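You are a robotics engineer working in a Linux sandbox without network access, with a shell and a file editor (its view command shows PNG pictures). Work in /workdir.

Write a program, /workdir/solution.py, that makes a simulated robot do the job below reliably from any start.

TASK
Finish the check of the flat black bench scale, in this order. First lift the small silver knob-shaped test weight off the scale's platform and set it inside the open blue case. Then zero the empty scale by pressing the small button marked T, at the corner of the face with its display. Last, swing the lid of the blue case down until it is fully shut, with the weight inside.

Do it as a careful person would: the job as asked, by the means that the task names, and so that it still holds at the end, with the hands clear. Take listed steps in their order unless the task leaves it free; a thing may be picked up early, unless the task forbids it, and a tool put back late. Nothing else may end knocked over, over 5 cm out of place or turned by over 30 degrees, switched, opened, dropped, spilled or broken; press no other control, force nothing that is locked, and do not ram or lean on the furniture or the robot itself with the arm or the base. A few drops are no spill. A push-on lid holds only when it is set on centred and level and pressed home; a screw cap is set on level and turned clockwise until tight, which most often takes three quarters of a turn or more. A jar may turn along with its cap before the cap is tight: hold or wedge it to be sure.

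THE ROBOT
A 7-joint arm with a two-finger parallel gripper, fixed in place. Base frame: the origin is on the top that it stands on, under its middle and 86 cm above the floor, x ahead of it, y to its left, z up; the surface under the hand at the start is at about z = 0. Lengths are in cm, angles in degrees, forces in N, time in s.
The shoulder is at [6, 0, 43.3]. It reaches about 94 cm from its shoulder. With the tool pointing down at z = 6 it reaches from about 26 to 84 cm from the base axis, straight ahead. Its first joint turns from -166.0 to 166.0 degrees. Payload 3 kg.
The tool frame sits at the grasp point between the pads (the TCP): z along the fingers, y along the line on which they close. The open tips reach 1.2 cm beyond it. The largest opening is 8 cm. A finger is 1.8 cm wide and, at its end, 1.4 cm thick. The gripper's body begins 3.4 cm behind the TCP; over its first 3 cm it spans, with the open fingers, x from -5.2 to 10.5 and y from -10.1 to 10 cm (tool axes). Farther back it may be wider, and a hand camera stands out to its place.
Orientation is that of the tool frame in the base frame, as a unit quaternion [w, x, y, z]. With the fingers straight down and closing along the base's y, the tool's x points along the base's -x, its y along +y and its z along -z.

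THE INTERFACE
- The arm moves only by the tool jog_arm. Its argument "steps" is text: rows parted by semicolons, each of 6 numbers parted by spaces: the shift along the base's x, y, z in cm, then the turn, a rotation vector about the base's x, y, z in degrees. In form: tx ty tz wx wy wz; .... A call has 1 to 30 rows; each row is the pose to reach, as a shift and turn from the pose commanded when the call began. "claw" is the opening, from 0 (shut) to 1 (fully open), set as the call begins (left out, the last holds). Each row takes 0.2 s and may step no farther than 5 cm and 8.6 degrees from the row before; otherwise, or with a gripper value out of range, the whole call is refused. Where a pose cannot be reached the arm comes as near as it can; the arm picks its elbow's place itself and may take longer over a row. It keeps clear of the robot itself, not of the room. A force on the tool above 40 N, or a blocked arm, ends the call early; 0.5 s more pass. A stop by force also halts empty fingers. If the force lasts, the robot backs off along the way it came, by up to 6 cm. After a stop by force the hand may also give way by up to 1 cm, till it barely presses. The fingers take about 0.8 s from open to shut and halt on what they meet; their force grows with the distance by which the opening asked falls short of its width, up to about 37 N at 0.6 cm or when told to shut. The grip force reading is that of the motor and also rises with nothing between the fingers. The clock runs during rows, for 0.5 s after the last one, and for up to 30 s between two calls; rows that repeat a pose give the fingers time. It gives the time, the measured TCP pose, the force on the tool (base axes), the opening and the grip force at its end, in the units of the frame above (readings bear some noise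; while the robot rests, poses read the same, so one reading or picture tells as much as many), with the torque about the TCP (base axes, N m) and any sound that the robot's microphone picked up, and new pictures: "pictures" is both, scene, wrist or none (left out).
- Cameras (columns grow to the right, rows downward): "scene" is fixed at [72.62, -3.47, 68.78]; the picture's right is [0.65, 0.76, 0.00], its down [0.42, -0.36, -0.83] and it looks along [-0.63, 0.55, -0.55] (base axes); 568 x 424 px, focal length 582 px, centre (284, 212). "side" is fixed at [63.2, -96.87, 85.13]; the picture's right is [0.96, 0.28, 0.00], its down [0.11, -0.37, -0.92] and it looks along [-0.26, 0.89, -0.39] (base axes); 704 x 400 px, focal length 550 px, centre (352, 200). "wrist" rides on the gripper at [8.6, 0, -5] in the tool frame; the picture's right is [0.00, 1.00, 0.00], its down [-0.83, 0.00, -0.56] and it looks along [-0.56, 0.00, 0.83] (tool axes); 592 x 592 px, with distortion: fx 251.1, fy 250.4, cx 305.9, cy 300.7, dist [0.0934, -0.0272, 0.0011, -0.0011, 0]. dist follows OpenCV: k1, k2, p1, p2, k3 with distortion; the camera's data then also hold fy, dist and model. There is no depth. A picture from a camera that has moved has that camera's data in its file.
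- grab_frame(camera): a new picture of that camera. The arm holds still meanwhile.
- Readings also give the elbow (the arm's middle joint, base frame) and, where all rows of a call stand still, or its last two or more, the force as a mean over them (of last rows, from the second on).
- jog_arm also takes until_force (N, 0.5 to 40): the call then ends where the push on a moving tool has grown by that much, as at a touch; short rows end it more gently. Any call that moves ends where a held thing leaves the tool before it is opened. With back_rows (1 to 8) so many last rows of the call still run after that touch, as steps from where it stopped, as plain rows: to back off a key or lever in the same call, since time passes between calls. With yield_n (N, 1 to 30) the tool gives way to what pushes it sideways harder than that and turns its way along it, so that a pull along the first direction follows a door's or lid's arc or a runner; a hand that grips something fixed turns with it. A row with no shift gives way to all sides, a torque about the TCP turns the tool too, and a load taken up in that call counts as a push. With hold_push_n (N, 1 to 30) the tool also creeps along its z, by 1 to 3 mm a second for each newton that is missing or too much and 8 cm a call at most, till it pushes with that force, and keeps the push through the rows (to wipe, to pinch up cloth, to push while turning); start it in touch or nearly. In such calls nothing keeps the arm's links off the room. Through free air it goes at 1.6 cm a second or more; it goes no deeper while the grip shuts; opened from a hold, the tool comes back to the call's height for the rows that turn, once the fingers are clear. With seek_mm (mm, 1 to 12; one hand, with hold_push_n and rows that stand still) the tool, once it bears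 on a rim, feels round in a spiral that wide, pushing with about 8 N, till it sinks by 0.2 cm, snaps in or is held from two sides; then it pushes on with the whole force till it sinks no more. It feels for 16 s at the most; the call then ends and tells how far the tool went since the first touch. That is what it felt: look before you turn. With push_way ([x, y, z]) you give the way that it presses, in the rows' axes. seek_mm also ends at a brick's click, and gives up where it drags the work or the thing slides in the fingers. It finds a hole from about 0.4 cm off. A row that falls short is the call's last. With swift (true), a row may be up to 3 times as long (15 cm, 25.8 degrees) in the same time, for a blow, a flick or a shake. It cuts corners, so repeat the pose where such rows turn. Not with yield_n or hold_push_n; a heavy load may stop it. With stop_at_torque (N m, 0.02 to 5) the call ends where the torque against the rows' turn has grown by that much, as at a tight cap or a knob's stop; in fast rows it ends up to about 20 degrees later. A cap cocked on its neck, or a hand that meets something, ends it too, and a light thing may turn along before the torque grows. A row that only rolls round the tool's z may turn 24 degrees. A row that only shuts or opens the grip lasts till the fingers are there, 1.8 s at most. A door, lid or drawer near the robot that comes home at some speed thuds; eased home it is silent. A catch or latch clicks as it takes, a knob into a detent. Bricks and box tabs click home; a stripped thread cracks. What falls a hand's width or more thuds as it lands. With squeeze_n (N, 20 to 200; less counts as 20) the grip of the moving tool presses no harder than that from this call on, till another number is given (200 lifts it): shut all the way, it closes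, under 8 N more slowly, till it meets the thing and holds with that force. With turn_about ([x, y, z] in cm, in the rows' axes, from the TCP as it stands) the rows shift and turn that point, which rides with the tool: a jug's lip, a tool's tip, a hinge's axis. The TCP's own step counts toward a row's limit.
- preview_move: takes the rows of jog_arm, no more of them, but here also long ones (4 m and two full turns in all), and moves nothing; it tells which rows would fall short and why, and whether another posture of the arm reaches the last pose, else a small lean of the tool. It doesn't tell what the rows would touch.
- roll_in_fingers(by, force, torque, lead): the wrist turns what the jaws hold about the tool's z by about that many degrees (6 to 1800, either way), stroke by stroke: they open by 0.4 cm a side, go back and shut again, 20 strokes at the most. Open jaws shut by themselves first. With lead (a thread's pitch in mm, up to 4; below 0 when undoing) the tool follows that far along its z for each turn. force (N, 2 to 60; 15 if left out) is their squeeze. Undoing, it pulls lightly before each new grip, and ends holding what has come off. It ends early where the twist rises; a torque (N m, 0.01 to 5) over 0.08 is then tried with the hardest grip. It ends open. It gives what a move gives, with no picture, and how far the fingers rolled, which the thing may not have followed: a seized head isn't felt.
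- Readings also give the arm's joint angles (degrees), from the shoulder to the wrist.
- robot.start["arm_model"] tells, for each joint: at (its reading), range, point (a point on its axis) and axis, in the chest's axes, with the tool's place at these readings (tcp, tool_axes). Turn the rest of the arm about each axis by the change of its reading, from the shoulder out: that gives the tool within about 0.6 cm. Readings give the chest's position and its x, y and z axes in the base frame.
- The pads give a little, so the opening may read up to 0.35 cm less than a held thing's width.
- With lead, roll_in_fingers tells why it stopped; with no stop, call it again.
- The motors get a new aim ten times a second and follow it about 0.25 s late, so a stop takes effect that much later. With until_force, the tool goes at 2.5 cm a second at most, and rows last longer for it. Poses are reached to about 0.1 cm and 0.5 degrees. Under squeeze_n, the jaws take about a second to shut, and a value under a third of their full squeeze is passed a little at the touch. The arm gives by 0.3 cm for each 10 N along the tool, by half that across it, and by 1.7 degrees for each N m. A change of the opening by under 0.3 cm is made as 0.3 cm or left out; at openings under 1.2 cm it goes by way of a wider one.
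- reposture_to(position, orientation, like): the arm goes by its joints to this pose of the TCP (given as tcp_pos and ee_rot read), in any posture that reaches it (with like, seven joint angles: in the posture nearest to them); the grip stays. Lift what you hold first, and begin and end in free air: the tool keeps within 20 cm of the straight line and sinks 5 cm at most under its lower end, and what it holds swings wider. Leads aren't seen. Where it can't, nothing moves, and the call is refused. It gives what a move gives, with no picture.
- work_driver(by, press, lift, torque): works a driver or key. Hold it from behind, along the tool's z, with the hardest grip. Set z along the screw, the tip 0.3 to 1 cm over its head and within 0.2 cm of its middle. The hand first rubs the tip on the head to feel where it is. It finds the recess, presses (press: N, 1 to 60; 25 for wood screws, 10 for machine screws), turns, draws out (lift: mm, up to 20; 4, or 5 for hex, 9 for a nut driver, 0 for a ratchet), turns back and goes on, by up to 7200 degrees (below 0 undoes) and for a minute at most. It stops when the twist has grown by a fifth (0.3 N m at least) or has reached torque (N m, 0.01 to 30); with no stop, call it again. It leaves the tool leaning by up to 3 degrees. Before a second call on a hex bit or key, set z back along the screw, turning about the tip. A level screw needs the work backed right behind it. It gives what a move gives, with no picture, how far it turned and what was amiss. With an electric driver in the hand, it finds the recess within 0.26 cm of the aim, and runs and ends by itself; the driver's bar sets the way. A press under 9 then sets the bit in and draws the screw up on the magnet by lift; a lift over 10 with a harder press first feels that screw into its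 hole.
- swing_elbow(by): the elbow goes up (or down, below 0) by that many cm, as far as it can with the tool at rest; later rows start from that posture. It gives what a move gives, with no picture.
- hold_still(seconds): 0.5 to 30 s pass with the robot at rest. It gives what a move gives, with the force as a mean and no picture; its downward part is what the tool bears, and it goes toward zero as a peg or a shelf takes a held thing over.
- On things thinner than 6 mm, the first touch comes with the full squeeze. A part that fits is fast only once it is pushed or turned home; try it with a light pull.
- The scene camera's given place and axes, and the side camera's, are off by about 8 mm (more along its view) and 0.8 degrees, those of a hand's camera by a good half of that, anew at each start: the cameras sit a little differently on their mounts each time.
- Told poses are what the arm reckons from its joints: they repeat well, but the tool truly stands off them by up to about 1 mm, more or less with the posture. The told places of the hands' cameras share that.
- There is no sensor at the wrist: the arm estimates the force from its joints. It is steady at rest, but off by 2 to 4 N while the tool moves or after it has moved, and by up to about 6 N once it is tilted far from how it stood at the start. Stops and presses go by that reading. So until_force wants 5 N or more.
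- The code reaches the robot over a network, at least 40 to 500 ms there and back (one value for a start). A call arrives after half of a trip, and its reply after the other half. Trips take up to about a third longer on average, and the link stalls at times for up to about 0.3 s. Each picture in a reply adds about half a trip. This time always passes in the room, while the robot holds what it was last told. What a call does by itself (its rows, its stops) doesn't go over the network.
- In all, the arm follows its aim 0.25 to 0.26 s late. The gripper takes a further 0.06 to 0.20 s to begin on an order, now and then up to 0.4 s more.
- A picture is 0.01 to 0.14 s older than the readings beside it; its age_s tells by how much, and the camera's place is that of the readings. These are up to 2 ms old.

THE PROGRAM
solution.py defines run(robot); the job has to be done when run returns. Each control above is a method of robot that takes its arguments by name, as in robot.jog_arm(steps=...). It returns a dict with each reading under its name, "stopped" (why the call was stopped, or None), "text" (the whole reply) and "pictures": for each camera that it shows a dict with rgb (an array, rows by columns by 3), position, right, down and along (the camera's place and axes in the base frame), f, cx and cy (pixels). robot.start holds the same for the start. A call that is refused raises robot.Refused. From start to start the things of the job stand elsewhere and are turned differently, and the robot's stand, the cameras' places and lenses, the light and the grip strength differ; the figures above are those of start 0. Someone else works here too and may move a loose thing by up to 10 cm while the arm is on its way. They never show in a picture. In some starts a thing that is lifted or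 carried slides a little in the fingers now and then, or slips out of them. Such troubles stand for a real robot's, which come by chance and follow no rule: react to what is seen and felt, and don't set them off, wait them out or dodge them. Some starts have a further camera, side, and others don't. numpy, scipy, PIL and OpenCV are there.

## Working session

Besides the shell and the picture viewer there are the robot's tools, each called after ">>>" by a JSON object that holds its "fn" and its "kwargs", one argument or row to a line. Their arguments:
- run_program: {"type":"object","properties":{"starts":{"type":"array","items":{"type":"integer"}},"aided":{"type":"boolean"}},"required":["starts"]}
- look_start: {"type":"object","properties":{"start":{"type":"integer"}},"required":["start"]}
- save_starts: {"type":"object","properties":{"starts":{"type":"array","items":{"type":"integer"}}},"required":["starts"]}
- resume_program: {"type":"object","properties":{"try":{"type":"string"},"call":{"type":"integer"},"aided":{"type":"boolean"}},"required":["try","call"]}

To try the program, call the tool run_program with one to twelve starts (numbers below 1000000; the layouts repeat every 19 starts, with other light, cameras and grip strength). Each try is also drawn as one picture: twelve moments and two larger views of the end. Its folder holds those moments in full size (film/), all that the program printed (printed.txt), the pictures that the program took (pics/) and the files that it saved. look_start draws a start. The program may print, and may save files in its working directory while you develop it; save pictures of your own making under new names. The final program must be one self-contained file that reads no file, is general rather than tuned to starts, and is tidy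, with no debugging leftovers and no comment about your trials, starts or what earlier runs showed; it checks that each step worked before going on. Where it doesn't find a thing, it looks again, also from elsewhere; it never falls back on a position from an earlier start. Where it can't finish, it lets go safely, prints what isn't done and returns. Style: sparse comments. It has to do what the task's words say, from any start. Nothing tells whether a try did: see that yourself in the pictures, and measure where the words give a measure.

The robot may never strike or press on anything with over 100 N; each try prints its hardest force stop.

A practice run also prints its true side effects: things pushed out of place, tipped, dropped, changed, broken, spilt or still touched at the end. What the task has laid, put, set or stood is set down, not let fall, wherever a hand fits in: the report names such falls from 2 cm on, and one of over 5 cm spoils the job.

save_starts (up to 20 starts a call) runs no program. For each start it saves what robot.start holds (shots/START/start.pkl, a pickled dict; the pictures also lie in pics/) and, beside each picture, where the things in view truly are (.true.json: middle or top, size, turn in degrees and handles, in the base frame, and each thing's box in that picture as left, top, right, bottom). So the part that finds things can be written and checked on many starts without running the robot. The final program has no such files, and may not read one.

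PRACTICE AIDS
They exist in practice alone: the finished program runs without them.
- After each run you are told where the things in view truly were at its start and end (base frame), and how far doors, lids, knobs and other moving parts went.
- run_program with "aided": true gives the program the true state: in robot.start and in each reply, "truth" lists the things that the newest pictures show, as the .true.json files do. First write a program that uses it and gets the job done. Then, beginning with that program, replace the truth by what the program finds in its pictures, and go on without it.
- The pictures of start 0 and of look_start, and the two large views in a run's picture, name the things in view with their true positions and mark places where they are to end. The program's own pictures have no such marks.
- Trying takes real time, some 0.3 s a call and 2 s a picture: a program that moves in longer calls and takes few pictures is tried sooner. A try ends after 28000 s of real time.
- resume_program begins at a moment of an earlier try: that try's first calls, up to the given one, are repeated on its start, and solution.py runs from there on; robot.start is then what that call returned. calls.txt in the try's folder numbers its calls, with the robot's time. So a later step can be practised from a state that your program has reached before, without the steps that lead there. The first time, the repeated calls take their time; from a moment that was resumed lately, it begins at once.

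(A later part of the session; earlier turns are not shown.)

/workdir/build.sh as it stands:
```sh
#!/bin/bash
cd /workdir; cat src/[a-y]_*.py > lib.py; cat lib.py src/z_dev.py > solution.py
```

```bash
cd /workdir && cat src/e_plan.py
```

```text
def shortfall(value, wanted):
    return np.maximum(wanted - value, 0.0)


def raised(pose, by):
    return np.asarray(pose) + np.multiply.outer(by, [0.0, 0.0, 1.0, 0.0, 0.0, 0.0])


def at_height(pose, z):
    return raised(pose, z - np.asarray(pose)[..., 2])


def drawn_back(poses, by):
    return poses - by * np.concatenate([tool_axes(poses)[..., 2], 0 * poses[..., :3]], axis=-1)


def hand_at(poses, opening):
    spheres = hand_spheres(opening)
    return place_spheres(poses[:, :3], tool_axes(poses), spheres), spheres[:, 3]


def span(poses):
    """The lengths of the steps between poses, with ten degrees of yaw counted as 1 cm."""
    return np.linalg.norm(np.diff(poses, axis=0) * [1, 1, 1, 0.1, 0, 0], axis=1)


def grip_height(weight):
    return HEAD_GRIP if weight.tilt else STEM_GRIP


class Planner:
    """Chooses poses and ways that keep the arm off the things and the walls."""

    def __init__(self, arm):
        self.arm = arm
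        self.scale = self.case = None
        self.edges, self.failed_picks = [], []
        self.indoors = np.zeros((1, 3))

    def things(self):
        hulls = [] if self.scale is None else [to_world(self.scale, SCALE_HULL)]
        return hulls + ([] if self.case is None else list(case_hulls(self.case)))

    def distances(self, points, lid=None):
        z = points[..., 2]
        found = [z, prism_distance(box_distance(points[..., :2] - STAND_MIDDLE, STAND_HALF), z, 0.0, STAND_TOP),
                 np.linalg.norm(points[..., :2] - POST_MIDDLE, axis=-1) - POST_RADIUS]
        if self.scale is not None:
            found.append(prism_distance(outside_scale(self.scale, points), z, 0.0, SCALE_TOP))
        if self.case is not None:
            found.append(case_distance([*self.case[:3], self.case[3] if lid is None else lid], points))
        return np.minimum.reduce(found)

    def wall_gap(self, centres, radii):
        """A wall stands beyond the bench's edge and beyond all points known to be indoors."""
        gap = np.full(len(centres), 50.0)
        for normal, offset, walled in self.edges:
            if walled:
                limit = max(offset + 1.0, (self.indoors @ normal).max())
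                gap = np.minimum(gap, (limit - centres @ normal - radii).min(axis=1))
        return gap

    def risk(self, centres, radii, lid=None, touching=False):
        """0 where all is well clear, about HIT where something would be touched."""
        first = FINGERS if touching else 0
        gap = (self.distances(centres[:, first:], lid) - radii[first:]).min(axis=1)
        wall = self.wall_gap(centres, radii)
        return (2.0 * shortfall(gap, 2.2) ** 2 + 30.0 * shortfall(gap, 0.5)
                + 0.5 * shortfall(wall, 1.5) ** 2 + 4.0 * shortfall(wall, -1.0))

    def cost(self, poses, opening, lid=None, touching=False, seed=None):
        q, room = self.arm.solve(poses, seed)
        return self.risk(*self.arm.spheres(q, opening), lid, touching) + 0.4 * shortfall(room, 6.0) ** 2 + 100.0 * (room < 1)

    def yaws(self, poses):
        """The poses with their yaws brought into the wrist's range."""
        poses = np.array(poses, float).reshape(-1, 6)
        middle = self.arm.bearing(poses) - self.arm.limits[6].mean()
        poses[:, 3] = middle + wrap(poses[:, 3] - middle)
        return poses

    def from_above(self, poses, opening):
        """The cost of coming down to each pose, at last straight, with the fingers free to touch at the end."""
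        near = [self.cost(raised(poses, height), opening, touching=height < 4) for height in (0.0, 3.0, HOVER)]
        far = [np.maximum(*(self.cost(lift(raised(poses, HOVER), by), opening) for by in (4.0, 8.0)))
               for lift in (raised, drawn_back)]
        return np.max(near + [np.minimum(*far)], axis=0)

    def reaches(self, point, leans):
        poses = self.yaws([[*point, yaw, *lean] for yaw in np.arange(0.0, 360.0, 15.0) for lean in leans])
        return poses, 0.012 * np.abs(poses[:, 3] - self.arm.bearing(poses)) + 0.08 * np.linalg.norm(poses[:, 4:], axis=1)

    def finger_cost(self, poses, grip):
        """What it costs if the open fingers have less room at their sides than under their tips."""
        centres, radii = hand_at(poses, OPENING)
        gap = (self.distances(centres[:, :FINGERS]) - radii[:FINGERS]).min(axis=1)
        return 4.0 * shortfall(gap, grip - TIP) + 150.0 * shortfall(gap, 0.0)

    def set_down(self, grip, pitch):
        """The pose in which to set the weight down in the case, and its cost."""
        along, across, yaw = np.array(list(itertools.product((-5.5, -3, 0, 3, 5.5), (-2.6, -1.3, 0, 1.3, 2.6), range(0, 360, 12)))).T
        points = to_world(self.case, np.column_stack([along, across, np.full_like(yaw, CASE_FLOOR + grip)]))
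        poses = self.yaws(np.column_stack([points, self.case[2] + 90 + yaw, 0 * yaw, np.full_like(yaw, pitch)]))
        cost = (along / 6) ** 2 + (across / 2.5) ** 2 + 0.08 * abs(pitch) + self.finger_cost(poses, grip)
        some = np.argsort(cost + self.risk(*hand_at(poses, OPENING), touching=True))[:150]
        cost = cost[some] + self.from_above(poses[some], OPENING)
        return poses[some[cost.argmin()]], cost.min()

    def pick(self, weight):
        """The pose in which to take the weight, leaning as will suit the case, and its cost."""
        grip = grip_height(weight)
        places = {pitch: self.set_down(grip, pitch) for pitch in (0.0, -8.0, 8.0, -16.0, 16.0, -25.0, 25.0)}
        poses, cost = self.reaches(weight.foot + grip * UP, [(0.0, pitch) for pitch in places])
        if weight.tilt:
            cost += np.minimum((wrap(2 * (poses[:, 3] - weight.yaw)) / 20) ** 2, 8.0)
        for failed in self.failed_picks:
            if np.linalg.norm(failed[:2] - weight.foot[:2]) < 2.0:
                cost += 0.3 * shortfall(np.abs(wrap(2 * (poses[:, 3] - failed[3]))) / 2, 40.0)
        cost += self.from_above(poses, OPENING) + self.finger_cost(poses, grip)
        cost += [places[pose[5]][1] + 0.01 * abs(pose[3] - places[pose[5]][0][3]) for pose in poses]
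        debug('pick', poses[cost.argmin()], 'place', places[poses[cost.argmin()][5]], cost.min())
        return poses[cost.argmin()], cost.min()

    def press(self, point, drag=0.0):
        """A pose in which the lowest part of the shut fingertips meets the point, with room to drag it."""
        leans = list(itertools.product((-30, -15, 0, 15, 30), (-34, -24, -16, -8, 0, 8, 16, 24, 34)))
        poses, cost = self.reaches(point, leans)
        lowest = np.column_stack([-0.6 * np.sign(poses[:, 5]), np.sign(poses[:, 4]), TIP + 0 * cost])
        poses[:, :3] -= (tool_axes(poses) @ lowest[..., None])[..., 0]
        cost += 0.1 * np.abs(poses[:, 4])
        some = np.argsort(cost + self.risk(*hand_at(poses, 0.0), touching=True))[:300]
        cost = cost[some] + np.maximum(self.from_above(poses[some], 0.0), self.from_above(poses[some] + drag, 0.0))
        debug('press', poses[some[cost.argmin()]], cost.min())
        return poses[some[cost.argmin()]]

    def lid_edge(self, along, angle):
        """The axis of the rounded edge between the lid's top and its front."""
        local = np.multiply.outer(along, [1.0, 0.0, 0.0]) + [0.0, LID_ROUNDING - 6.7, HINGE[2] + 3.0 - LID_ROUNDING]
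        return to_world(self.case, swing(local, angle))

    def behind_edge(self, along, angle, turns):
        """Poses, turned as given, with the shut fingertips just behind the lid's edge.

        They reach less deep as the lid rises, so that their friction does not drag the case.
        """
        wanted = np.interp(self.case[3] - angle, [0.0, 30.0], [1.2, 0.3])
        poses = np.column_stack([self.lid_edge(along, angle), turns])
        axes, hinge = tool_axes(poses), turn(UP, self.case[2])[:, 0]
        inward = axes[..., 2] - np.outer(axes[..., 2] @ hinge, hinge)
        inward /= np.linalg.norm(inward, axis=1, keepdims=True)
        behind = np.cross(hinge, inward)
        spheres = hand_spheres(0.0)[:8]
        tips = place_spheres(0 * inward, axes, spheres)
        front = ((tips @ behind[..., None])[..., 0] - spheres[:, 3]).min(axis=1)
        depth = (tips[:, :4].mean(axis=1) * inward).sum(axis=1)
        poses[:, :3] += behind * (LID_ROUNDING + HOOK_GAP - front)[:, None] + inward * (wanted - depth)[:, None]
        return poses

    def sweep(self):
        """Poses in which the fingertips get behind the lid and swing it past its balance, and the cost."""
        leans = [(0, 0)] + list(itertools.product((12, 24, 34, 42), (-50, -25, 0, 25, 50)))
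        along, yaw, lean, way = np.array([(along, yaw, *lean) for along in (-7.5, -5.5, -3, 0, 3, 5.5, 7.5)
                                          for yaw in range(0, 360, 15) for lean in leans]).T
        skew = np.radians(way - yaw)
        turns = np.column_stack([self.case[2] + 90 + yaw, lean * np.sin(skew), -lean * np.cos(skew)])
        poses = self.yaws(self.behind_edge(along, self.case[3], turns))
        hand = hand_at(poses, 0.0)
        cost = 0.04 * lean + (lean / 30) ** 4 + 0.01 * np.abs(way) + (along / 7) ** 2
        cost += 8.0 * shortfall(self.wall_gap(*hand), 0.3)
        some = np.argsort(cost + self.risk(*hand, touching=True))[:400]
        angles = np.linspace(self.case[3], LID_TIPPED, 10)
        stages = np.array([self.behind_edge(along[some], angle, poses[some, 3:] * [1, share, share])
                           for angle, share in zip(angles, np.interp(range(10), [2, 9], [1, 0]))])
        risks = [self.cost(stages[i], 0.0, lid=angles[i], touching=True) for i in (0, 3, 6, 9)]
        cost = cost[some] + np.max(risks + [self.cost(drawn_back(stages[0], 5.0), 0.0)], axis=0)
        debug('hook', [v[some[cost.argmin()]] for v in (along, yaw, lean, way)], stages[0, cost.argmin()], cost.min())
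        return stages[:, cost.argmin()], cost.min()

    def slide(self, weight_at):
        """Poses in which a finger inside the case draws it forward, if that makes needed room behind the lid."""
        ahead = copy.copy(self)
        forward = turn(UP, self.case[2]) @ [0.0, -1.0, 0.0]
        ahead.case = self.case + [*(SLIDE * forward[:2]), 0.0, 0.0]
        base = case_hulls(ahead.case)[0]
        fits = outside_scale(self.scale, base).min() > 1.0
        fits &= all(base.mean(axis=0) @ normal < offset - 5.0 for normal, offset, _ in self.edges)
        if not fits or self.sweep()[1] < ahead.sweep()[1] + 4.0:
            return None
        along, yaw, play = np.array([(along, *way) for along in (0.0, -3.0, 3.0)
                                     for way in ((90, 1.5), (-90, 1.5), (0, 1.0), (180, 1.0))]).T
        inside = to_world(self.case, np.outer(along, [1.0, 0.0, 0.0]) + [0.0, -4.0, 3.8])
        poses = self.yaws(np.column_stack([inside, self.case[2] + yaw, 0 * yaw, 0 * yaw]))
        ends = poses + np.outer(SLIDE + play, [*forward, 0.0, 0.0, 0.0])
        cost = np.maximum(self.from_above(poses, 0.0), self.cost(ends, 0.0, touching=True)) + np.abs(along)
        cost += 30.0 * shortfall(np.linalg.norm(inside[:, :2] - weight_at[:2], axis=1), 2.9)
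        debug('slide', cost)
        return (poses[cost.argmin()], ends[cost.argmin()], ahead.case) if cost.min() < HIT else None

    def home(self, z=SURVEY_HEIGHT):
        """A pose over the things that are known, on the robot's side of the case."""
        places = [place[:2] for place in (self.scale, self.case) if place is not None]
        middle = np.mean(places, axis=0)
        if self.scale is None:
            middle -= 14.0 * middle / np.linalg.norm(middle)
        elif self.case is not None:
            middle = 0.6 * self.scale[:2] + 0.4 * self.case[:2]
        return np.array([*middle, z, self.arm.bearing(middle), 0.0, 0.0])

    def way_cost(self, way, opening):
        poses = between(way, 2.5, 10.0)
        cost = self.cost(poses, opening)
        return cost.max() + cost.mean() + 0.012 * span(poses).sum()

    def route(self, start, goal, opening):
        """A way for a hand in free air: straight, or up and over, or by the middle of the bench."""
        ways = [[start, goal]]
        for z, lift in itertools.product((16.0, CLEAR_HEIGHT, SURVEY_HEIGHT + 2), (raised, drawn_back)):
            up, over = (lift(pose, shortfall(pose[2], z)) for pose in (start, goal))
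            ways += [[start, up, over, goal]]
            for pose in (up, over):
                ways += [[start, up, np.r_[self.home(max(z, pose[2]))[:3], pose[3:]], over, goal]]
            ways += [[start, up, np.r_[self.home(z)[:3], start[3], 0, 0], np.r_[self.home(z)[:3], goal[3], 0, 0], over, goal]]
        costs = [self.way_cost(way, opening) for way in ways]
        debug('route', np.argmin(costs), min(costs))
        return ways[np.argmin(costs)]

    def carried(self, poses, grip):
        """The poses at the height at which the weight just clears the scale, or near it the case's rim."""
        under = np.interp(np.abs(outside_rim(self.case, poses[..., :3])), [3.0, 5.0], [CASE_RIM, SCALE_TOP])
        return at_height(poses, under + CARRY_CLEARANCE + grip)

    def carry_route(self, start, goal, grip):
        """A low way round the lid, unless going over it is much safer."""
        spheres = np.vstack([hand_spheres(1.5), [0.0, 0.0, grip - 1.0, 1.0]])

        def toll(poses):
            poses = self.carried(poses, grip)
            cost = 1.0 + self.risk(place_spheres(poses[:, :3], tool_axes(poses), spheres), spheres[:, 3])
            cost += 5.0 * (np.abs(self.arm.bearing(poses) - poses[:, 3] - self.arm.limits[6].mean()) > 158)
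            return cost + sum(0.5 * shortfall(offset - poses[:, :3] @ normal, 7.0) for normal, offset, _ in self.edges)

        def price(way):
            poses = between(way, 1.0, 5.0)
            return toll(poses[1:]) @ span(poses)

        ends = np.array([start, goal])[:, [0, 1, 3]]
        steps, margin = np.array([2.0, 2.0, 15.0]), np.array([22.0, 22.0, 95.0])
        ticks = [np.arange(*span) for span in zip(ends.min(axis=0) - margin, ends.max(axis=0) + margin, steps)]
        nodes = np.stack(np.meshgrid(*ticks, indexing="ij"), axis=-1)
        index = np.arange(nodes.size // 3).reshape(nodes.shape[:3])
        poses = np.tile(start, (index.size, 1))
        poses[:, [0, 1, 3]] = nodes.reshape(-1, 3)
        tolls, links = toll(poses), []
        for move in itertools.product((-1, 0, 1), repeat=3):
            if move > (0, 0, 0):
                a, b = (index[tuple(slice(max(s * m, 0), n + min(s * m, 0)) for m, n in zip(move, index.shape))].ravel()
                        for s in (1, -1))
                links.append(((tolls[a] + tolls[b]) * np.linalg.norm(move * steps * [1, 1, 0.1]), a, b))
        lengths, a, b = (np.concatenate(column) for column in zip(*links))
        first, node = (np.linalg.norm((nodes.reshape(-1, 3) - end) / steps, axis=1).argmin() for end in ends)
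        _, previous = dijkstra(sparse.coo_matrix((lengths, (a, b)), (index.size,) * 2), directed=False, indices=first,
                               return_predecessors=True)
        chain = [goal]
        while node != first:
            node = previous[node]
            chain.insert(0, poses[node])
        chain[:1] = [start] if len(chain) > 1 else [start, goal]
        low, i = [start], 0
        while i < len(chain) - 1:
            i = next(j for j in range(len(chain) - 1, i, -1)
                     if j == i + 1 or price([chain[i], chain[j]]) < 1.03 * price(chain[i:j + 1]))
            low.append(chain[i])
        low = self.carried(between(low, 1.0, 5.0), grip)
        high = self.route(*(at_height(pose, CASE_RIM + CARRY_CLEARANCE + grip) for pose in (start, goal)), 1.5)
        debug('carry', len(low), self.way_cost(low, 1.5), self.way_cost(high, 1.5))
        return low if self.way_cost(low, 1.5) < self.way_cost(high, 1.5) + 8.0 else high

    def joint_route(self, start, goal):
        """Postures from start to goal along which the tool stays near its straight line and clear of the room."""
        count = int(np.abs(goal - start)[:6].max() / 18.0)
        line = np.linspace(start, goal, count + 2)
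        if count < 2:
            return line[-1:]
        ends = self.arm.forward(line[[0, -1]])[0][6][0]

        def strain(inner):
            q = np.vstack([start, inner.reshape(-1, 7), goal])
            position, axes = self.arm.forward(q)[0][6]
            centres, radii = self.arm.spheres(q, 8.0)
            return np.concatenate([np.diff(q, axis=0).ravel() / 10, np.diff(position, axis=0).ravel() / 2,
                                   (position - np.linspace(*ends, len(q))).ravel() / 6, 4 * (axes[..., 2] + UP).ravel(),
                                   np.sqrt(self.risk(centres, radii + 3.0))])

        low, high = (np.tile(bound, count) for bound in (self.arm.limits + [4.0, -4.0]).T)
        inner = least_squares(strain, np.clip(line[1:-1].ravel(), low + 0.1, high - 0.1), bounds=(low, high), max_nfev=40).x
        return np.vstack([inner.reshape(-1, 7), goal])
```

```bash
cd /workdir && cat src/f_job.py src/z_dev.py
```

```text
class Hand:
    """Moves the tool through poses and takes pictures."""

    def __init__(self, robot):
        self.robot, self.arm = robot, Arm(robot.start)
        self.errors = {name: np.zeros(6) for name in robot.start["pictures"]}
        self.clicks = 0
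        self.note(robot.start)

    def note(self, reply):
        self.joints, self.width = np.array(reply["joint angles"]), reply["grip_width"]
        axes = Rotation.from_quat(np.roll(reply["ee_rot"], -1)).as_matrix()
        self.pose = pose_of(reply["tcp_pos"], axes, self.arm.bearing(reply["tcp_pos"]) - self.joints[6])
        self.clicks += "click" in str(reply.get("heard"))
        return reply

    def jog(self, poses, **options):
        turns = Rotation.from_matrix(tool_axes(poses) @ tool_axes(self.pose).T).as_rotvec(degrees=True)
        rows = np.hstack([poses[:, :3] - self.pose[:3], turns])
        steps = "; ".join(" ".join(f"{value:.3f}" for value in row) for row in rows)
        try:
            return self.note(self.robot.jog_arm(steps=steps, **options))
        except self.robot.Refused as refusal:
            raise Surprise(f"a move was refused: {refusal}") from refusal

    def move(self, way, shift=2.5, **options):
        """Follows the way. Gives the reason if it was stopped."""
        poses = between([self.pose, *way], shift, 7.0)[1:]
        for part in np.array_split(poses, (len(poses) + 21) // 22):
            stopped = self.jog(part, **options)["stopped"]
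            if stopped:
                return stopped
        return None

    def go(self, way, shift=2.5, **options):
        """Follows a way on which nothing should stop the tool."""
        stopped = self.move(way, shift, **options)
        if stopped or np.linalg.norm(self.pose[:3] - way[-1][:3]) > 1.0:
            raise Surprise(stopped or "the arm fell short")

    def feel(self, goal, force=6.0):
        """Creeps towards the goal until it touches something."""
        self.move([goal], 0.2, until_force=force)

    def grip(self, opening):
        self.jog(np.tile(self.pose, (5, 1)), claw=opening / 8.0, squeeze_n=SQUEEZE)

    def reposture(self, joints):
        position, axes = (part[0] for part in self.arm.forward(joints)[0][6])
        orientation = np.roll(Rotation.from_matrix(axes).as_quat(), 1)
        with contextlib.suppress(self.robot.Refused):
            reply = self.robot.reposture_to(position=position.tolist(), orientation=orientation.tolist(), like=joints.tolist())
            if self.note(reply)["stopped"]:
                raise Surprise(reply["stopped"])

    def views(self, pictures):
        views = []
        for name, picture in pictures.items():
            centres, radii = self.arm.spheres(self.joints, self.width, camera=name != "wrist")
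            views.append(View(name, picture, self.errors.setdefault(name, np.zeros(6)), centres[0], radii))
        return views

    def look(self, side=True):
        pictures = dict(self.jog(np.tile(self.pose, (2, 1)), pictures="both")["pictures"])
        if side and "side" in self.errors:
            pictures.update(self.robot.grab_frame(camera="side")["pictures"])
        return self.views(pictures)


class Job:
    """The steps of the job. Each makes one attempt and tells whether its result has been confirmed."""

    def __init__(self, robot):
        self.hand = Hand(robot)
        self.plan = Planner(self.hand.arm)
        self.open_angle = LID_OPEN
        self.weight = self.weight_near = self.taken_at = self.case_stood = None
        self.views = self.hand.views(robot.start["pictures"])
        self.unsure, self.surveyed, self.surveys = True, False, 0
        self.zeroed, self.misses = False, 0
        self.slid = self.latched = False
        self.identify(self.views)

    def persist(self, step, attempts):
        """Repeats a step until it is confirmed; after a surprise, everything is looked at afresh."""
        trouble = "it could not be confirmed"
        for _ in range(attempts):
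            try:
                self.surveyed = self.unsure
                if self.unsure:
                    self.withdraw()
                    self.survey()
                if step():
                    return
            except Surprise as surprise:
                debug('SURPRISE', surprise)
                self.unsure, trouble = True, surprise
        raise Unfinished(trouble)

    def identify(self, views):
        """Seeks scale and case afresh and fits the cameras' errors. Tells whether both are certain."""
        scale, case, fit = seek_both(views, self.hand.errors)
        debug('identify', scale, case, fit, self.hand.errors)
        self.plan.scale = scale if fit["scale"] > 0.5 else self.plan.scale
        self.plan.case = case if fit["case"] > 0.35 else self.plan.case
        return min(fit["scale"], fit["display"] + 0.1, fit["case"] + 0.1) > max(0.85 - 0.05 * self.surveys, 0.65)

    def track(self, views, needed):
        """Follows scale and case into new pictures. Tells whether they are where they were."""
        plan, before = self.plan, np.vstack(self.plan.things())
        case = follow_case(views, plan.case, self.open_angle)
        plan.case = plan.case if case is None else case
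        scale = follow_scale(views, plan.scale, plan.case)
        plan.scale = plan.scale if scale is None else scale
        for name, place in (("case", case), ("scale", scale)):
            if place is None and name in needed:
                raise Surprise(f"the {name} was not seen")
        return np.linalg.norm(np.vstack(plan.things()) - before, axis=1).max() < 1.5

    def survey(self):
        """Looks at everything from above and from three sides, each time from another place."""
        hand, plan = self.hand, self.plan
        height, twist = SURVEY_HEIGHT + 2.5 * (self.surveys % 3), (0.0, 20.0, -20.0, 10.0)[self.surveys % 4]
        self.surveys += 1
        home = plan.home(height) if plan.things() else at_height(hand.pose * [1, 1, 1, 0, 0, 0], height + 6.0)
        home[3] = hand.arm.bearing(home) + twist
        if plan.edges:
            self.travel(home, 8.0)
        poses = home + np.outer([60.0, 0.0, -60.0], [0, 0, 0, 1 if hand.pose[3] > home[3] else -1, 0, 0])
        for joints in plan.joint_route(hand.joints, hand.arm.solve(poses[0])[0][0]):
            hand.reposture(joints)
        views = []
        for i, pose in enumerate(poses):
            hand.go([pose], claw=1.0)
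            views += hand.look(side=i == len(poses) - 1)
        if plan.edges:
            self.track(views, ("scale", "case"))
        elif self.identify(views):
            plan.edges, plan.indoors = find_bench(views, plan.things()), np.vstack(plan.things())
            self.open_angle, self.weight_near = plan.case[3], plan.scale
            debug('edges', plan.edges)
        else:
            raise Surprise("the scale and the open case were not both found")
        if plan.case[3]:
            self.weight = find_weight(views, plan.scale, plan.case, self.weight_near, (15.0, 40.0))
        self.unsure = False

    def travel(self, goal, opening):
        self.hand.go(self.plan.route(self.hand.pose, goal, opening)[1:], claw=opening / 8.0)

    def approach(self, pose, opening, needed):
        """Goes to the pose and looks. Tells whether all is still as it was planned."""
        self.travel(pose, opening)
        self.views = self.hand.look()
        return self.track(self.views, () if self.surveyed else (needed,))

    def withdraw(self):
        """Puts back what is still held and draws the hand away."""
        hand = self.hand
        if self.taken_at is not None:
            self.weight_near = hand.pose
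            hand.grip(0.0)
            if hand.width > EMPTY:
                grip = grip_height(self.weight)
                hand.move([raised(hand.pose, 1.0)], 1.0)
                hand.move(self.plan.carry_route(hand.pose, self.taken_at, grip), 1.6)
                hand.feel(at_height(hand.pose, grip - 0.5))
                hand.grip(OPENING)
                self.weight_near = hand.pose
            self.taken_at = None
        if hand.pose[2] < CLEAR_HEIGHT:
            hand.move([drawn_back(hand.pose, 5.0)], 1.0)

    def stow(self):
        plan, known = self.plan, self.weight
        if known is None:
            raise Surprise("the weight was not found")
        if not plan.case[3]:
            raise Unfinished("the lid is down")
        inside = outside_rim(plan.case, known.foot) < -1.0
        if inside and self.surveyed:
            return True
        pose, cost = plan.set_down(STEM_GRIP, 0.0) if inside else plan.pick(known)
        if cost > 2 * HIT:
            raise Surprise("the hand has no room at the weight")
        steady = self.approach(raised(pose, 6.5), OPENING, "case" if inside else "scale")
        self.weight = found = find_weight(self.views, plan.scale, plan.case, known.foot, (13.0,))
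        alike = found is not None and np.linalg.norm(found.foot - known.foot) < 1.2 and found.tilt == known.tilt
        if not alike and (found is None or found.score < 0.4):
            raise Surprise("the weight was not seen")
        self.weight_near = found.foot
        if outside_rim(plan.case, found.foot) < -1.0:
            return True
        if steady and alike and not inside and (not found.tilt or abs(wrap(found.yaw - known.yaw)) < 30):
            self.take(pose + [*(found.foot - known.foot), 0.0, 0.0, 0.0])
            self.set_down()
        return False

    def take(self, pose):
        hand = self.hand
        self.plan.failed_picks.append(pose)
        hand.go([raised(pose, 3.0)], 1.5)
        hand.go([pose], 0.4, until_force=8.0)
        self.zeroed, self.taken_at = False, pose
        hand.grip(0.0)
        debug('width', hand.width)
        if not EMPTY < hand.width < (3.4 if self.weight.tilt else 2.0):
            self.taken_at = None
            hand.grip(OPENING)
            raise Surprise("the weight was not gripped")
        self.plan.failed_picks.clear()

    def set_down(self):
        hand, plan, grip = self.hand, self.plan, grip_height(self.weight)
        hand.go([plan.carried(self.taken_at, grip)], 1.0)
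        self.track(hand.look(), ())
        steady = False
        for _ in range(3):
            if steady or hand.width < EMPTY:
                break
            place = plan.set_down(grip, self.taken_at[5])[0]
            hand.go(plan.carry_route(hand.pose, place, grip)[1:], 1.6)
            steady = self.track(hand.look(), ())
        if not steady or hand.width < EMPTY:
            raise Surprise("the weight did not arrive over the case")
        hand.go([raised(place, 1.4)], 0.4, until_force=8.0)
        hand.feel(raised(place, -0.5))
        debug('set down', hand.width, hand.pose[2] - place[2])
        hand.grip(OPENING)
        self.taken_at, self.weight_near = None, place
        self.weight = self.weight._replace(foot=place[:3] - grip * UP)
        hand.go([raised(hand.pose, 6.5)], 1.5)

    def press(self, pose, force):
        """Presses down into a pose. Gives how far above it the fingertips stopped."""
        hand = self.hand
        self.travel(raised(pose, 3.0), 0.0)
        hand.move([raised(pose, 1.0)], 0.4, until_force=8.0)
        hand.feel(raised(pose, -0.4 - 0.03 * force), force)
        debug('pressed', hand.pose[2] - pose[2], hand.clicks)
        return hand.pose[2] - pose[2]

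    def tare(self):
        hand, plan = self.hand, self.plan
        if not self.zeroed and self.approach(raised(plan.press(to_world(plan.scale, BUTTON)), 6.0), 0.0, "scale"):
            clicks = hand.clicks
            self.press(plan.press(to_world(plan.scale, BUTTON)), min(8.0 + 3.0 * self.misses, 15.0))
            hand.go([raised(hand.pose, 5.0)], 1.5)
            self.zeroed = hand.clicks > clicks
            if not self.zeroed:
                self.misses += 1
                raise Surprise("the button did not click")
        return self.zeroed

    def make_room(self):
        """Draws the case a little away from a wall that is close behind its lid."""
        hand, plan = self.hand, self.plan
        slide = None if self.slid else plan.slide(self.weight_near)
        if slide is None:
            return True
        start, end, case = slide
        if not self.approach(raised(start, 5.0), 0.0, "case"):
            return False
        hand.go([start], 0.4, until_force=8.0)
        self.slid = True
        hand.move([end], 0.4, until_force=10.0)
        plan.case, free = case, 0.75 * hand.pose + 0.25 * start
        hand.go([free, raised(free, 6.0)], 1.0)
        self.track(hand.look(), ("case",))
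        return True

    def swing_lid(self):
        hand, plan = self.hand, self.plan
        stages, cost = plan.sweep()
        if cost > 2 * HIT:
            raise Surprise("the hand has no room behind the lid")
        if self.approach(drawn_back(stages[0], 5.0), 0.0, "case"):
            stages = plan.sweep()[0]
            self.travel(drawn_back(stages[0], 5.0), 0.0)
            hand.go([stages[0]], 0.4, until_force=7.0)
            clicks = hand.clicks
            hand.go(stages[1:], 0.25, until_force=15.0)
            hand.go([raised(hand.pose, 4.0)])
            views = hand.look()
            self.latched = hand.clicks > clicks
            self.track(views, ("case",))

    def press_lid(self):
        """Feels whether the lid is right down, and takes the case back if it has been drawn from its place."""
        hand, plan = self.hand, self.plan
        back = np.r_[self.case_stood - plan.case[:2], np.zeros(4)]
        back *= np.linalg.norm(back) > 2.0
        if not self.approach(raised(plan.press(to_world(plan.case, LID_FRONT), back), 4.0), 0.0, "case"):
            return False
        height = self.press(plan.press(to_world(plan.case, LID_FRONT), back), 6.0 if self.latched else 20.0)
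        self.latched = abs(height) < 0.35
        if self.latched and back.any():
            hand.move([hand.pose + back], 0.3, hold_push_n=8.0)
            plan.case = plan.case + back[:4]
        hand.go([raised(hand.pose, 5.0)], 1.5)
        return self.latched

    def shut(self):
        plan = self.plan
        if self.case_stood is None:
            self.case_stood = plan.case[:2]
        if not plan.case[3]:
            return self.press_lid() and self.approach(plan.home(), 8.0, "case") and not plan.case[3]
        if self.make_room():
            self.swing_lid()
        return False

    def give_up(self):
        with contextlib.suppress(Surprise):
            self.withdraw()
            if self.plan.edges:
                self.travel(self.plan.home(), 8.0)


def run(robot):
    job = Job(robot)
    # The weight is checked once more before the lid hides it; if it had to be fetched again, so is the zero.
    steps = [(job.stow, "set the weight in the case"), (job.tare, "zero the scale")] * 2 + [(job.shut, "shut the lid")]
    for i, (step, _) in enumerate(steps):
        try:
            job.persist(step, 10)
        except Unfinished as trouble:
            job.give_up()
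            print(f"Not done ({trouble}):", ", ".join(dict.fromkeys(name for _, name in steps[i:])))
            return


import pickle, time, traceback
np.set_printoptions(precision=2, suppress=True, linewidth=200)
_log, _lines, _run = [], [], run


def debug(*a):
    _lines.append(' '.join(f'{x:.2f}' if isinstance(x, float) else str({k: np.round(v, 2).tolist() for k, v in x.items()}) if isinstance(x, dict) else str(x) for x in a))


class _Spy:
    def __init__(self, robot):
        self._r, self.start, self.Refused, self._T = robot, robot.start, robot.Refused, {}
        _log.append(('start', {}, robot.start))
        self._truth(robot.start)

    def _truth(self, r):
        for t in r.get('truth') or []:
            if t['name'] == 'lunch box' and 'top' not in t:
                continue
            p = t.get('pivot') or t.get('centre') or t.get('top')
            key = (p, t.get('now'), t.get('tilt'), t.get('yaw'))
            if self._T.get(t['name']) != key and 'button' not in t['name']:
                debug('      TRUE', t['name'], key)
            self._T[t['name']] = key

    def __getattr__(self, name):
        def call(**kw):
            r = getattr(self._r, name)(**kw)
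            _log.append((name, kw, r))
            known = ('text', 't', 'tcp_pos', 'ee_rot', 'ft_force', 'torque', 'grip_width', 'gripper_force', 'joint angles', 'elbow', 'chest position', 'chest axes', 'truth', 'pictures', 'stopped', 'mean force', 'taken')
            debug(f'  #{len(_log)-1}', name, r.get('t'), kw.get('steps', '').count(';') + 1, *[f'{k}={v}' for k, v in kw.items() if k in ('claw', 'until_force', 'pictures')], r.get('tcp_pos'), r.get('grip_width'), 'F', r.get('ft_force'),
                  np.round(r.get('joint angles', [])).astype(int), (r['stopped'] or '')[:90], *[f'{k}: {r[k]}' for k in r if k not in known and 'joints allow' not in k])
            self._truth(r)
            return r
        return call


def run(robot):
    t = time.process_time()
    try:
        _run(_Spy(robot))
    except Exception:
        debug(traceback.format_exc())
        print('CRASH', traceback.format_exc()[-600:])
    debug('cpu', time.process_time() - t)
    open('debug.txt', 'w').write('\n'.join(_lines) + '\n')
    pickle.dump(_log, open('log.pkl', 'wb'))
```

```bash
cd /workdir && ls runs runs/019 && grep -v '^  #' runs/019/*98*/debug.txt | cut -c1-220 | head -120
```

```text
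runs:
002_start2
003_start2
004_start1
004_start12
004_start7
005_start13
005_start2
006_start0
006_start1
006_start10
006_start11
006_start12
006_start3
006_start4
006_start5
006_start6
006_start7
006_start8
006_start9
007_start14
007_start15
007_start16
007_start17
007_start18
007_start19
007_start21
007_start23
007_start25
007_start28
008_start38
008_start39
008_start40
008_start41
008_start42
008_start43
008_start44
008_start45
008_start46
008_start47
008_start48
008_start49
009_start47
010_start47
011_start57
011_start58
011_start59
011_start60
011_start61
011_start62
011_start63
011_start64
011_start65
011_start66
011_start67
011_start68
012_start66
013_start66
014_start66
015_start66
016_start66
017_start66
018_start77
018_start80
018_start81
018_start83
018_start84
018_start85
018_start86
018_start87
018_start88
018_start89
018_start92
018_start93
019_start103
019_start104
019_start105
019_start107
019_start109
019_start110
019_start112
019_start113
019_start95
019_start97
019_start98
019_start99ls: cannot access 'runs/019': No such file or directory
```

```bash
cd /workdir && cat exp_fault.py fault.sh rep.py
```

```text
# fault injection for practice only
import os
_MODES = MODES
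for _i in range(99):
    try:
        os.mkdir(f'/workdir/v/slots/{_i}'); break
    except FileExistsError:
        pass
MODE, _state = _MODES[_i % len(_MODES)], {'done': False}
_jog, _init, _survey, _take, _press, _sweep, _note = Hand.jog, Job.__init__, Job.survey, Job.take, Job.press, Planner.sweep, Hand.note


def init(self, robot):
    _state['job'] = self
    debug('HOOK mode', MODE); print('mode', MODE)
    if MODE == 'noside':
        robot.start['pictures'].pop('side', None)
    _init(self, robot)


def jog(self, poses, **options):
    job = _state['job']
    if MODE.startswith('drop') and not _state['done'] and job.taken_at is not None and 0.7 < self.width < 3 and len(poses) > 2 and 'claw' not in options and poses[:, 2].min() > job.taken_at[2] + 0.5:
        poses = between([self.pose, *poses], 0.6, 7)[1:]
        ds, dc = outside_scale(job.plan.scale, poses[:, :3]), outside_rim(job.plan.case, poses[:, :3])
        hit = {'drop_scale': ds > -3, 'drop_edge': ds > 0.2, 'drop_table': np.minimum(ds, dc) > min(2.5, np.minimum(ds, dc).max() - 0.01), 'drop_rim': dc < 0.5, 'drop_rim2': dc < -0.4, 'drop_in': dc < -2.5}[MODE]
        if hit.any():
            _state['done'] = True
            k = hit.argmax()
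            self.move(poses[:k + 1], 1.6)
            _jog(self, np.tile(self.pose, (4, 1)), claw=0.6); _jog(self, np.tile(self.pose, (5, 1)), claw=0.0)
            debug('HOOK dropped')
            self.move(poses[k:], 1.6)
        else:
            self.move.__func__(type('H', (), {'pose': self.pose, 'jog': lambda _, p, **o: _jog(self, p, **o)})(), poses, 1.6)
        return {'stopped': None}
    return _jog(self, poses, **options)


def survey(self):
    _survey(self)
    if not _state['done'] and MODE.startswith('moved'):
        _state['done'] = True
        d = self.plan.scale[:2] - self.plan.case[:2]; d /= np.linalg.norm(d)
        d = np.array([*d, 0.0])
        if MODE == 'moved_scale':
            self.plan.scale = self.plan.scale + 8 * d + [0, 0, 10]; self.weight = self.weight._replace(foot=self.weight.foot + 8 * d)
        if MODE == 'moved_weight':
            self.weight = self.weight._replace(foot=self.weight.foot + 9 * turn(UP, 90) @ d)
        if MODE == 'moved_case':
            self.plan.case = self.plan.case + [*(-6 * d[:2]), 10, 0]
        debug('HOOK belief shifted')


def take(self, pose):
    if MODE == 'miss_grip' and not _state['done']:
        _state['done'] = True
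        pose = pose + [*(tool_axes(pose)[:, 0] * 2.8)[:2], 0, 0, 0, 0]
    _take(self, pose)


def press(self, pose, force):
    if MODE == 'miss_button' and not _state['done']:
        _state['done'] = True
        pose = self.plan.press(to_world(self.plan.scale, BUTTON + [0, 3, 0]))
    return _press(self, pose, force)


def sweep(self):
    stages, cost = _sweep(self)
    if MODE == 'miss_lid' and not any('HOOK missed' in l for l in _lines):
        if any(l.startswith('hook') for l in _lines[-6:-1]) or _state.get('n', 0) >= 9:
            pass
        stages = raised(stages, 6.0)
        if len([l for l in _lines if 'until_force=15' in l]):
            debug('HOOK missed'); return _sweep(self)
    return stages, cost


Job.__init__, Hand.jog, Job.survey, Job.take, Job.press, Planner.sweep = init, jog, survey, take, press, sweep


_reaches = Planner.reaches
def reaches(self, point, leans):
    if MODE.startswith('lean') and len(leans) > 20 and point[2] < 4:
        leans = [tuple(map(float, MODE.split(',')[1:]))]
    if MODE.startswith('pitch') and len(leans) < 20:
        leans = [(0.0, float(MODE.split(',')[1]))]
    return _reaches(self, point, leans)
Planner.reaches = reaches
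#!/bin/bash
./build.sh; rm -rf v/slots; mkdir -p v/slots
(cat solution.py; echo "MODES = '$*'.split()"; cat exp_fault.py) > /tmp/s.py; mv /tmp/s.py solution.py
"""Compact per-run summary from debug.txt"""
import sys, re, numpy as np
for d in sys.argv[1:]:
    L=open(d+'/debug.txt').read().splitlines(); print('==',d)
    out=[]; cs=[]; ss=[]; ws=[]
    for l in L:
        if l.startswith('identify'): out.append('id '+re.findall(r"\{'scale[^}]*\}",l)[0].replace("'scale': ",'').replace("'case': ",''))
        elif l.startswith('case'): cs.append(max(eval(l[l.rindex('['):])))
        elif l.startswith('scale'): ss.append(max(eval(l[l.rindex('['):])))
        elif l.startswith('weight'): ws.append('/'.join(re.findall(r'\((-?0\.\d+),',l)[:2]))
        elif re.match(r'(width|set down|pressed|slide|cpu|Trace|SURPRISE|HOOK)',l): out.append(l.strip()[:140 if l[0] in 'SH' else 24])
        elif l.startswith('  #') and ('stopped' in l and 'until_force=6' not in l or 'reach' in l or 'leant' in l or 'thud' in l): out.append('\n   !!'+l[:330]+'\n')
    t=[l.split()[2] for l in L if l.startswith('  #') and 'jog' in l][-1:]
    print(' | '.join(out),'t',*t); print('   case',min(cs,default=0),'scale',min(ss,default=0),'weight',*ws)
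    for nm in ('cabinet knob','lunch box \\(','tint scale','electrical'):
        z=[re.findall(r'\[(.*?)\], \S+ (\w+)',l)[0] for l in L if re.search('TRUE '+nm,l)]
        if len(z)>1 and nm[0]!='c': print('  ',nm[:9],'moved',*[np.linalg.norm(np.array(eval(k[0]))-eval(z[0][0])).round(1) for k in z[1:]])
        elif z and nm[0]=='c': print('   knob',' '.join(f"{k[0].replace(', ','/')}t{k[1]}" for k in z))
```

```bash
cd /workdir && grep -v '^  #' runs/019_start98/debug.txt | grep -v '^route\|^scale\|^case' | cut -c1-200 | head -70; ls runs/019_start98 runs/019_start98/pics | head -80
```

```text
      TRUE cabinet knob ([22.2, 40.3, 3.2], None, 0, -44.0)
      TRUE lunch box ([37.7, 55.1, 0.4], None, None, 115.0)
      TRUE lunch box lid ([31.2, 52.1, 4.5], 105.0, None, None)
      TRUE tint scale ([15.4, 40.2, 0.9], None, 0, 45.0)
HOOK mode drop_edge
identify [14.93 39.93 45.13] [ 37.45  54.62 115.28 104.96] {'scale': 0.9, 'display': 0.91, 'case': 0.89} {'scene': [0.14, -0.01, 0.7, -0.8, -0.17, 0.2], 'wrist': [-0.01, 0.02, -0.02, -0.0, -0.16, -0.3
      TRUE electrical tape roll ([28.3, 28.3, 1.0], None, 0, -135.0)
identify [15.21 40.26 44.88] [ 37.76  54.96 114.9  105.07] {'scale': 0.95, 'display': 0.96, 'case': 0.91} {'scene': [0.42, -0.29, 0.57, -0.63, -0.29, 0.1], 'wrist': [0.25, 0.32, 0.07, -0.06, -0.23, -0
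edges [(array([0.71, 0.7 , 0.  ]), np.float64(74.26172234287446), True), (array([-0.7 ,  0.71,  0.  ]), np.float64(42.89435647781982), True), (array([ 0.7 , -0.71,  0.  ]), np.float64(10.6056435221801
weight (0.93, [22.1, 40.3, 1.8], 0.0, 0.0) (0.23, [5.6, 41.2, 1.8], 115.0, 160.0) (0.23, [15.3, 50.8, 1.8], 115.0, 220.0)
pick [22.11 40.26  4.25 60.    0.   -8.  ] place (array([ 39.02,  52.24,   2.85, 192.9 ,   0.  ,  -8.  ]), np.float64(1.9937215563425665)) 4.21
weight (0.68, [22.2, 40.4, 1.8], 0.0, 0.0) (0.23, [18.1, 28.3, 1.8], 115.0, 160.0) (0.18, [27.5, 30.0, 0.0], 115.0, 120.0)
      TRUE cabinet knob ([22.2, 40.3, 3.2], None, 0, -61.0)
width 1.15
      TRUE cabinet knob ([22.2, 40.3, 4.4], None, 1, -61.0)
carry 46 1.30 0.97
      TRUE cabinet knob ([26.9, 35.6, 4.4], None, 1, -65.0)
      TRUE cabinet knob ([29.3, 32.8, 1.2], None, 115, 170.0)
HOOK dropped
SURPRISE the weight did not arrive over the case
weight (0.29, [28.8, 33.4, 0.0], 115.0, 320.0) (0.26, [44.7, 47.2, 0.4], 115.0, 300.0) (0.22, [26.8, 38.6, 1.8], 0.0, 0.0)
pick [ 28.76  33.36   1.55 135.     0.   -16.  ] place (array([ 39.  ,  52.25,   1.95, 192.92,   0.  , -16.  ]), np.float64(6.750733106384077)) 11.55
weight (0.26, [29.5, 32.5, 0.0], 115.0, 120.0) (0.15, [35.7, 44.8, 0.4], 115.0, 100.0) (0.13, [19.8, 27.0, 0.0], 115.0, 280.0)
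pick [ 29.46  32.46   1.55 120.     0.    -8.  ] place (array([ 39.07,  52.25,   1.95, 193.23,   0.  ,  -8.  ]), np.float64(5.833502206579842)) 8.14
weight (0.23, [28.8, 33.8, 0.0], 115.0, 300.0) (0.21, [26.8, 43.4, 0.0], 115.0, 300.0) (0.18, [18.0, 28.7, 1.8], 0.0, 0.0)
SURPRISE the weight was not seen
weight (0.28, [28.8, 33.3, 0.0], 115.0, 320.0) (0.25, [17.4, 28.7, 1.8], 0.0, 0.0) (0.21, [26.8, 38.6, 1.8], 0.0, 0.0)
pick [ 28.76  33.26   1.55 135.     0.   -16.  ] place (array([ 38.99,  52.28,   1.95, 193.01,   0.  , -16.  ]), np.float64(6.770226076506756)) 11.22
weight (0.28, [29.5, 32.6, 0.0], 115.0, 120.0) (0.14, [19.0, 27.1, 0.0], 115.0, 60.0) (0.14, [33.6, 46.3, 0.0], 115.0, 100.0)
pick [ 29.46  32.56   1.55 120.     0.    -8.  ] place (array([ 39.07,  52.25,   1.95, 193.2 ,   0.  ,  -8.  ]), np.float64(5.83242586543379)) 8.14
weight (0.24, [29.0, 33.3, 0.0], 115.0, 320.0) (0.21, [26.6, 43.6, 0.0], 115.0, 300.0) (0.19, [25.9, 31.4, 0.0], 115.0, 180.0)
SURPRISE the weight was not seen
weight (0.3, [28.8, 33.3, 0.0], 115.0, 320.0) (0.25, [24.2, 45.3, 0.0], 0.0, 0.0) (0.22, [43.4, 27.8, 0.0], 115.0, 340.0)
pick [ 28.76  33.26   1.55 135.     0.   -16.  ] place (array([ 39.  ,  52.25,   1.95, 192.93,   0.  , -16.  ]), np.float64(6.749325128575175)) 11.25
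weight (0.28, [29.7, 32.6, 0.0], 115.0, 160.0) (0.13, [19.8, 27.0, 0.0], 115.0, 80.0) (0.13, [34.6, 46.0, 0.0], 115.0, 200.0)
pick [ 29.66  32.56   1.55 135.     0.    -8.  ] place (array([ 39.06,  52.24,   1.95, 193.2 ,   0.  ,  -8.  ]), np.float64(5.821625274024881)) 14.78
weight (0.31, [29.4, 32.6, 0.0], 115.0, 100.0) (0.2, [18.2, 28.9, 1.8], 0.0, 0.0) (0.14, [18.9, 27.3, 0.0], 115.0, 80.0)
pick [ 29.36  32.56   1.55 105.     0.    -8.  ] place (array([ 39.07,  52.25,   1.95, 193.21,   0.  ,  -8.  ]), np.float64(5.831449454938688)) 8.36
weight (0.29, [28.7, 33.3, 0.0], 115.0, 320.0) (0.22, [26.5, 36.4, 1.8], 115.0, 40.0) (0.18, [27.9, 36.2, 0.0], 115.0, 0.0)
pick [ 28.66  33.26   1.55 135.     0.   -16.  ] place (array([ 39.09,  52.22,   1.95, 193.13,   0.  , -16.  ]), np.float64(6.819711755301696)) 11.79
weight (0.28, [29.4, 32.7, 0.0], 115.0, 100.0) (0.16, [35.8, 44.6, 0.4], 115.0, 60.0) (0.14, [19.1, 27.1, 0.0], 115.0, 60.0)
pick [ 29.36  32.66   1.55 105.     0.    -8.  ] place (array([ 39.05,  52.25,   1.95, 193.23,   0.  ,  -8.  ]), np.float64(5.824333365410006)) 8.35
weight (0.29, [29.7, 32.9, 0.0], 115.0, 140.0) (0.21, [26.8, 36.1, 1.8], 115.0, 60.0) (0.18, [18.2, 28.3, 1.8], 115.0, 180.0)
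cpu 56.44
runs/019_start98:
calls.txt
debug.txt
film
film.png
log.pkl
pics
printed.txt
solution.py

runs/019_start98/pics:
000_scene.json
000_scene.png
000_side.json
000_side.png
000_wrist.json
000_wrist.png
006_scene.json
006_scene.png
006_wrist.json
006_wrist.png
008_scene.json
008_scene.png
008_wrist.json
008_wrist.png
010_scene.json
010_scene.png
010_wrist.json
010_wrist.png
011_side.json
011_side.png
014_scene.json
014_scene.png
014_wrist.json
014_wrist.png
015_side.json
015_side.png
021_scene.json
021_scene.png
021_wrist.json
021_wrist.png
022_side.json
022_side.png
032_scene.json
032_scene.png
032_wrist.json
032_wrist.png
033_side.json
033_side.png
043_scene.json
043_scene.png
043_wrist.json
043_wrist.png
045_scene.json
045_scene.png
045_wrist.json
045_wrist.png
047_scene.json
047_scene.png
047_wrist.json
047_wrist.png
048_side.json
048_side.png
051_scene.json
051_scene.png
051_wrist.json
051_wrist.png
052_side.json
052_side.png
054_scene.json
054_scene.png
054_wrist.json
054_wrist.png
055_side.json
055_side.png
061_scene.json
061_scene.png
061_wrist.json
061_wrist.png
063_scene.json
```

```bash
cd /workdir && cat tile.py && python tile.py v/t.png 2 1200 runs/019_start98/pics/045_wrist.png runs/019_start98/pics/051_wrist.png runs/019_start98/pics/054_wrist.png runs/019_start98/pics/051_scene.png
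```

```text
import sys, cv2, numpy as np
out=sys.argv[1]; n=int(sys.argv[2]); W=int(sys.argv[3]); ims=[]
for f in sys.argv[4:]:
    im=cv2.imread(f); sc=W/im.shape[1]; im=cv2.resize(im,(W,int(im.shape[0]*sc)),interpolation=cv2.INTER_AREA if sc<1 else cv2.INTER_CUBIC)
    cv2.putText(im,f[-32:],(3,14),0,0.42,(0,255,255),1); ims.append(im)
H=max(i.shape[0] for i in ims); ims=[np.pad(i,((0,H-i.shape[0]),(0,0),(0,0))) for i in ims]
while len(ims)%n: ims.append(ims[0]*0)
cv2.imwrite(out,np.vstack([np.hstack(ims[k:k+n]) for k in range(0,len(ims),n)]))
```

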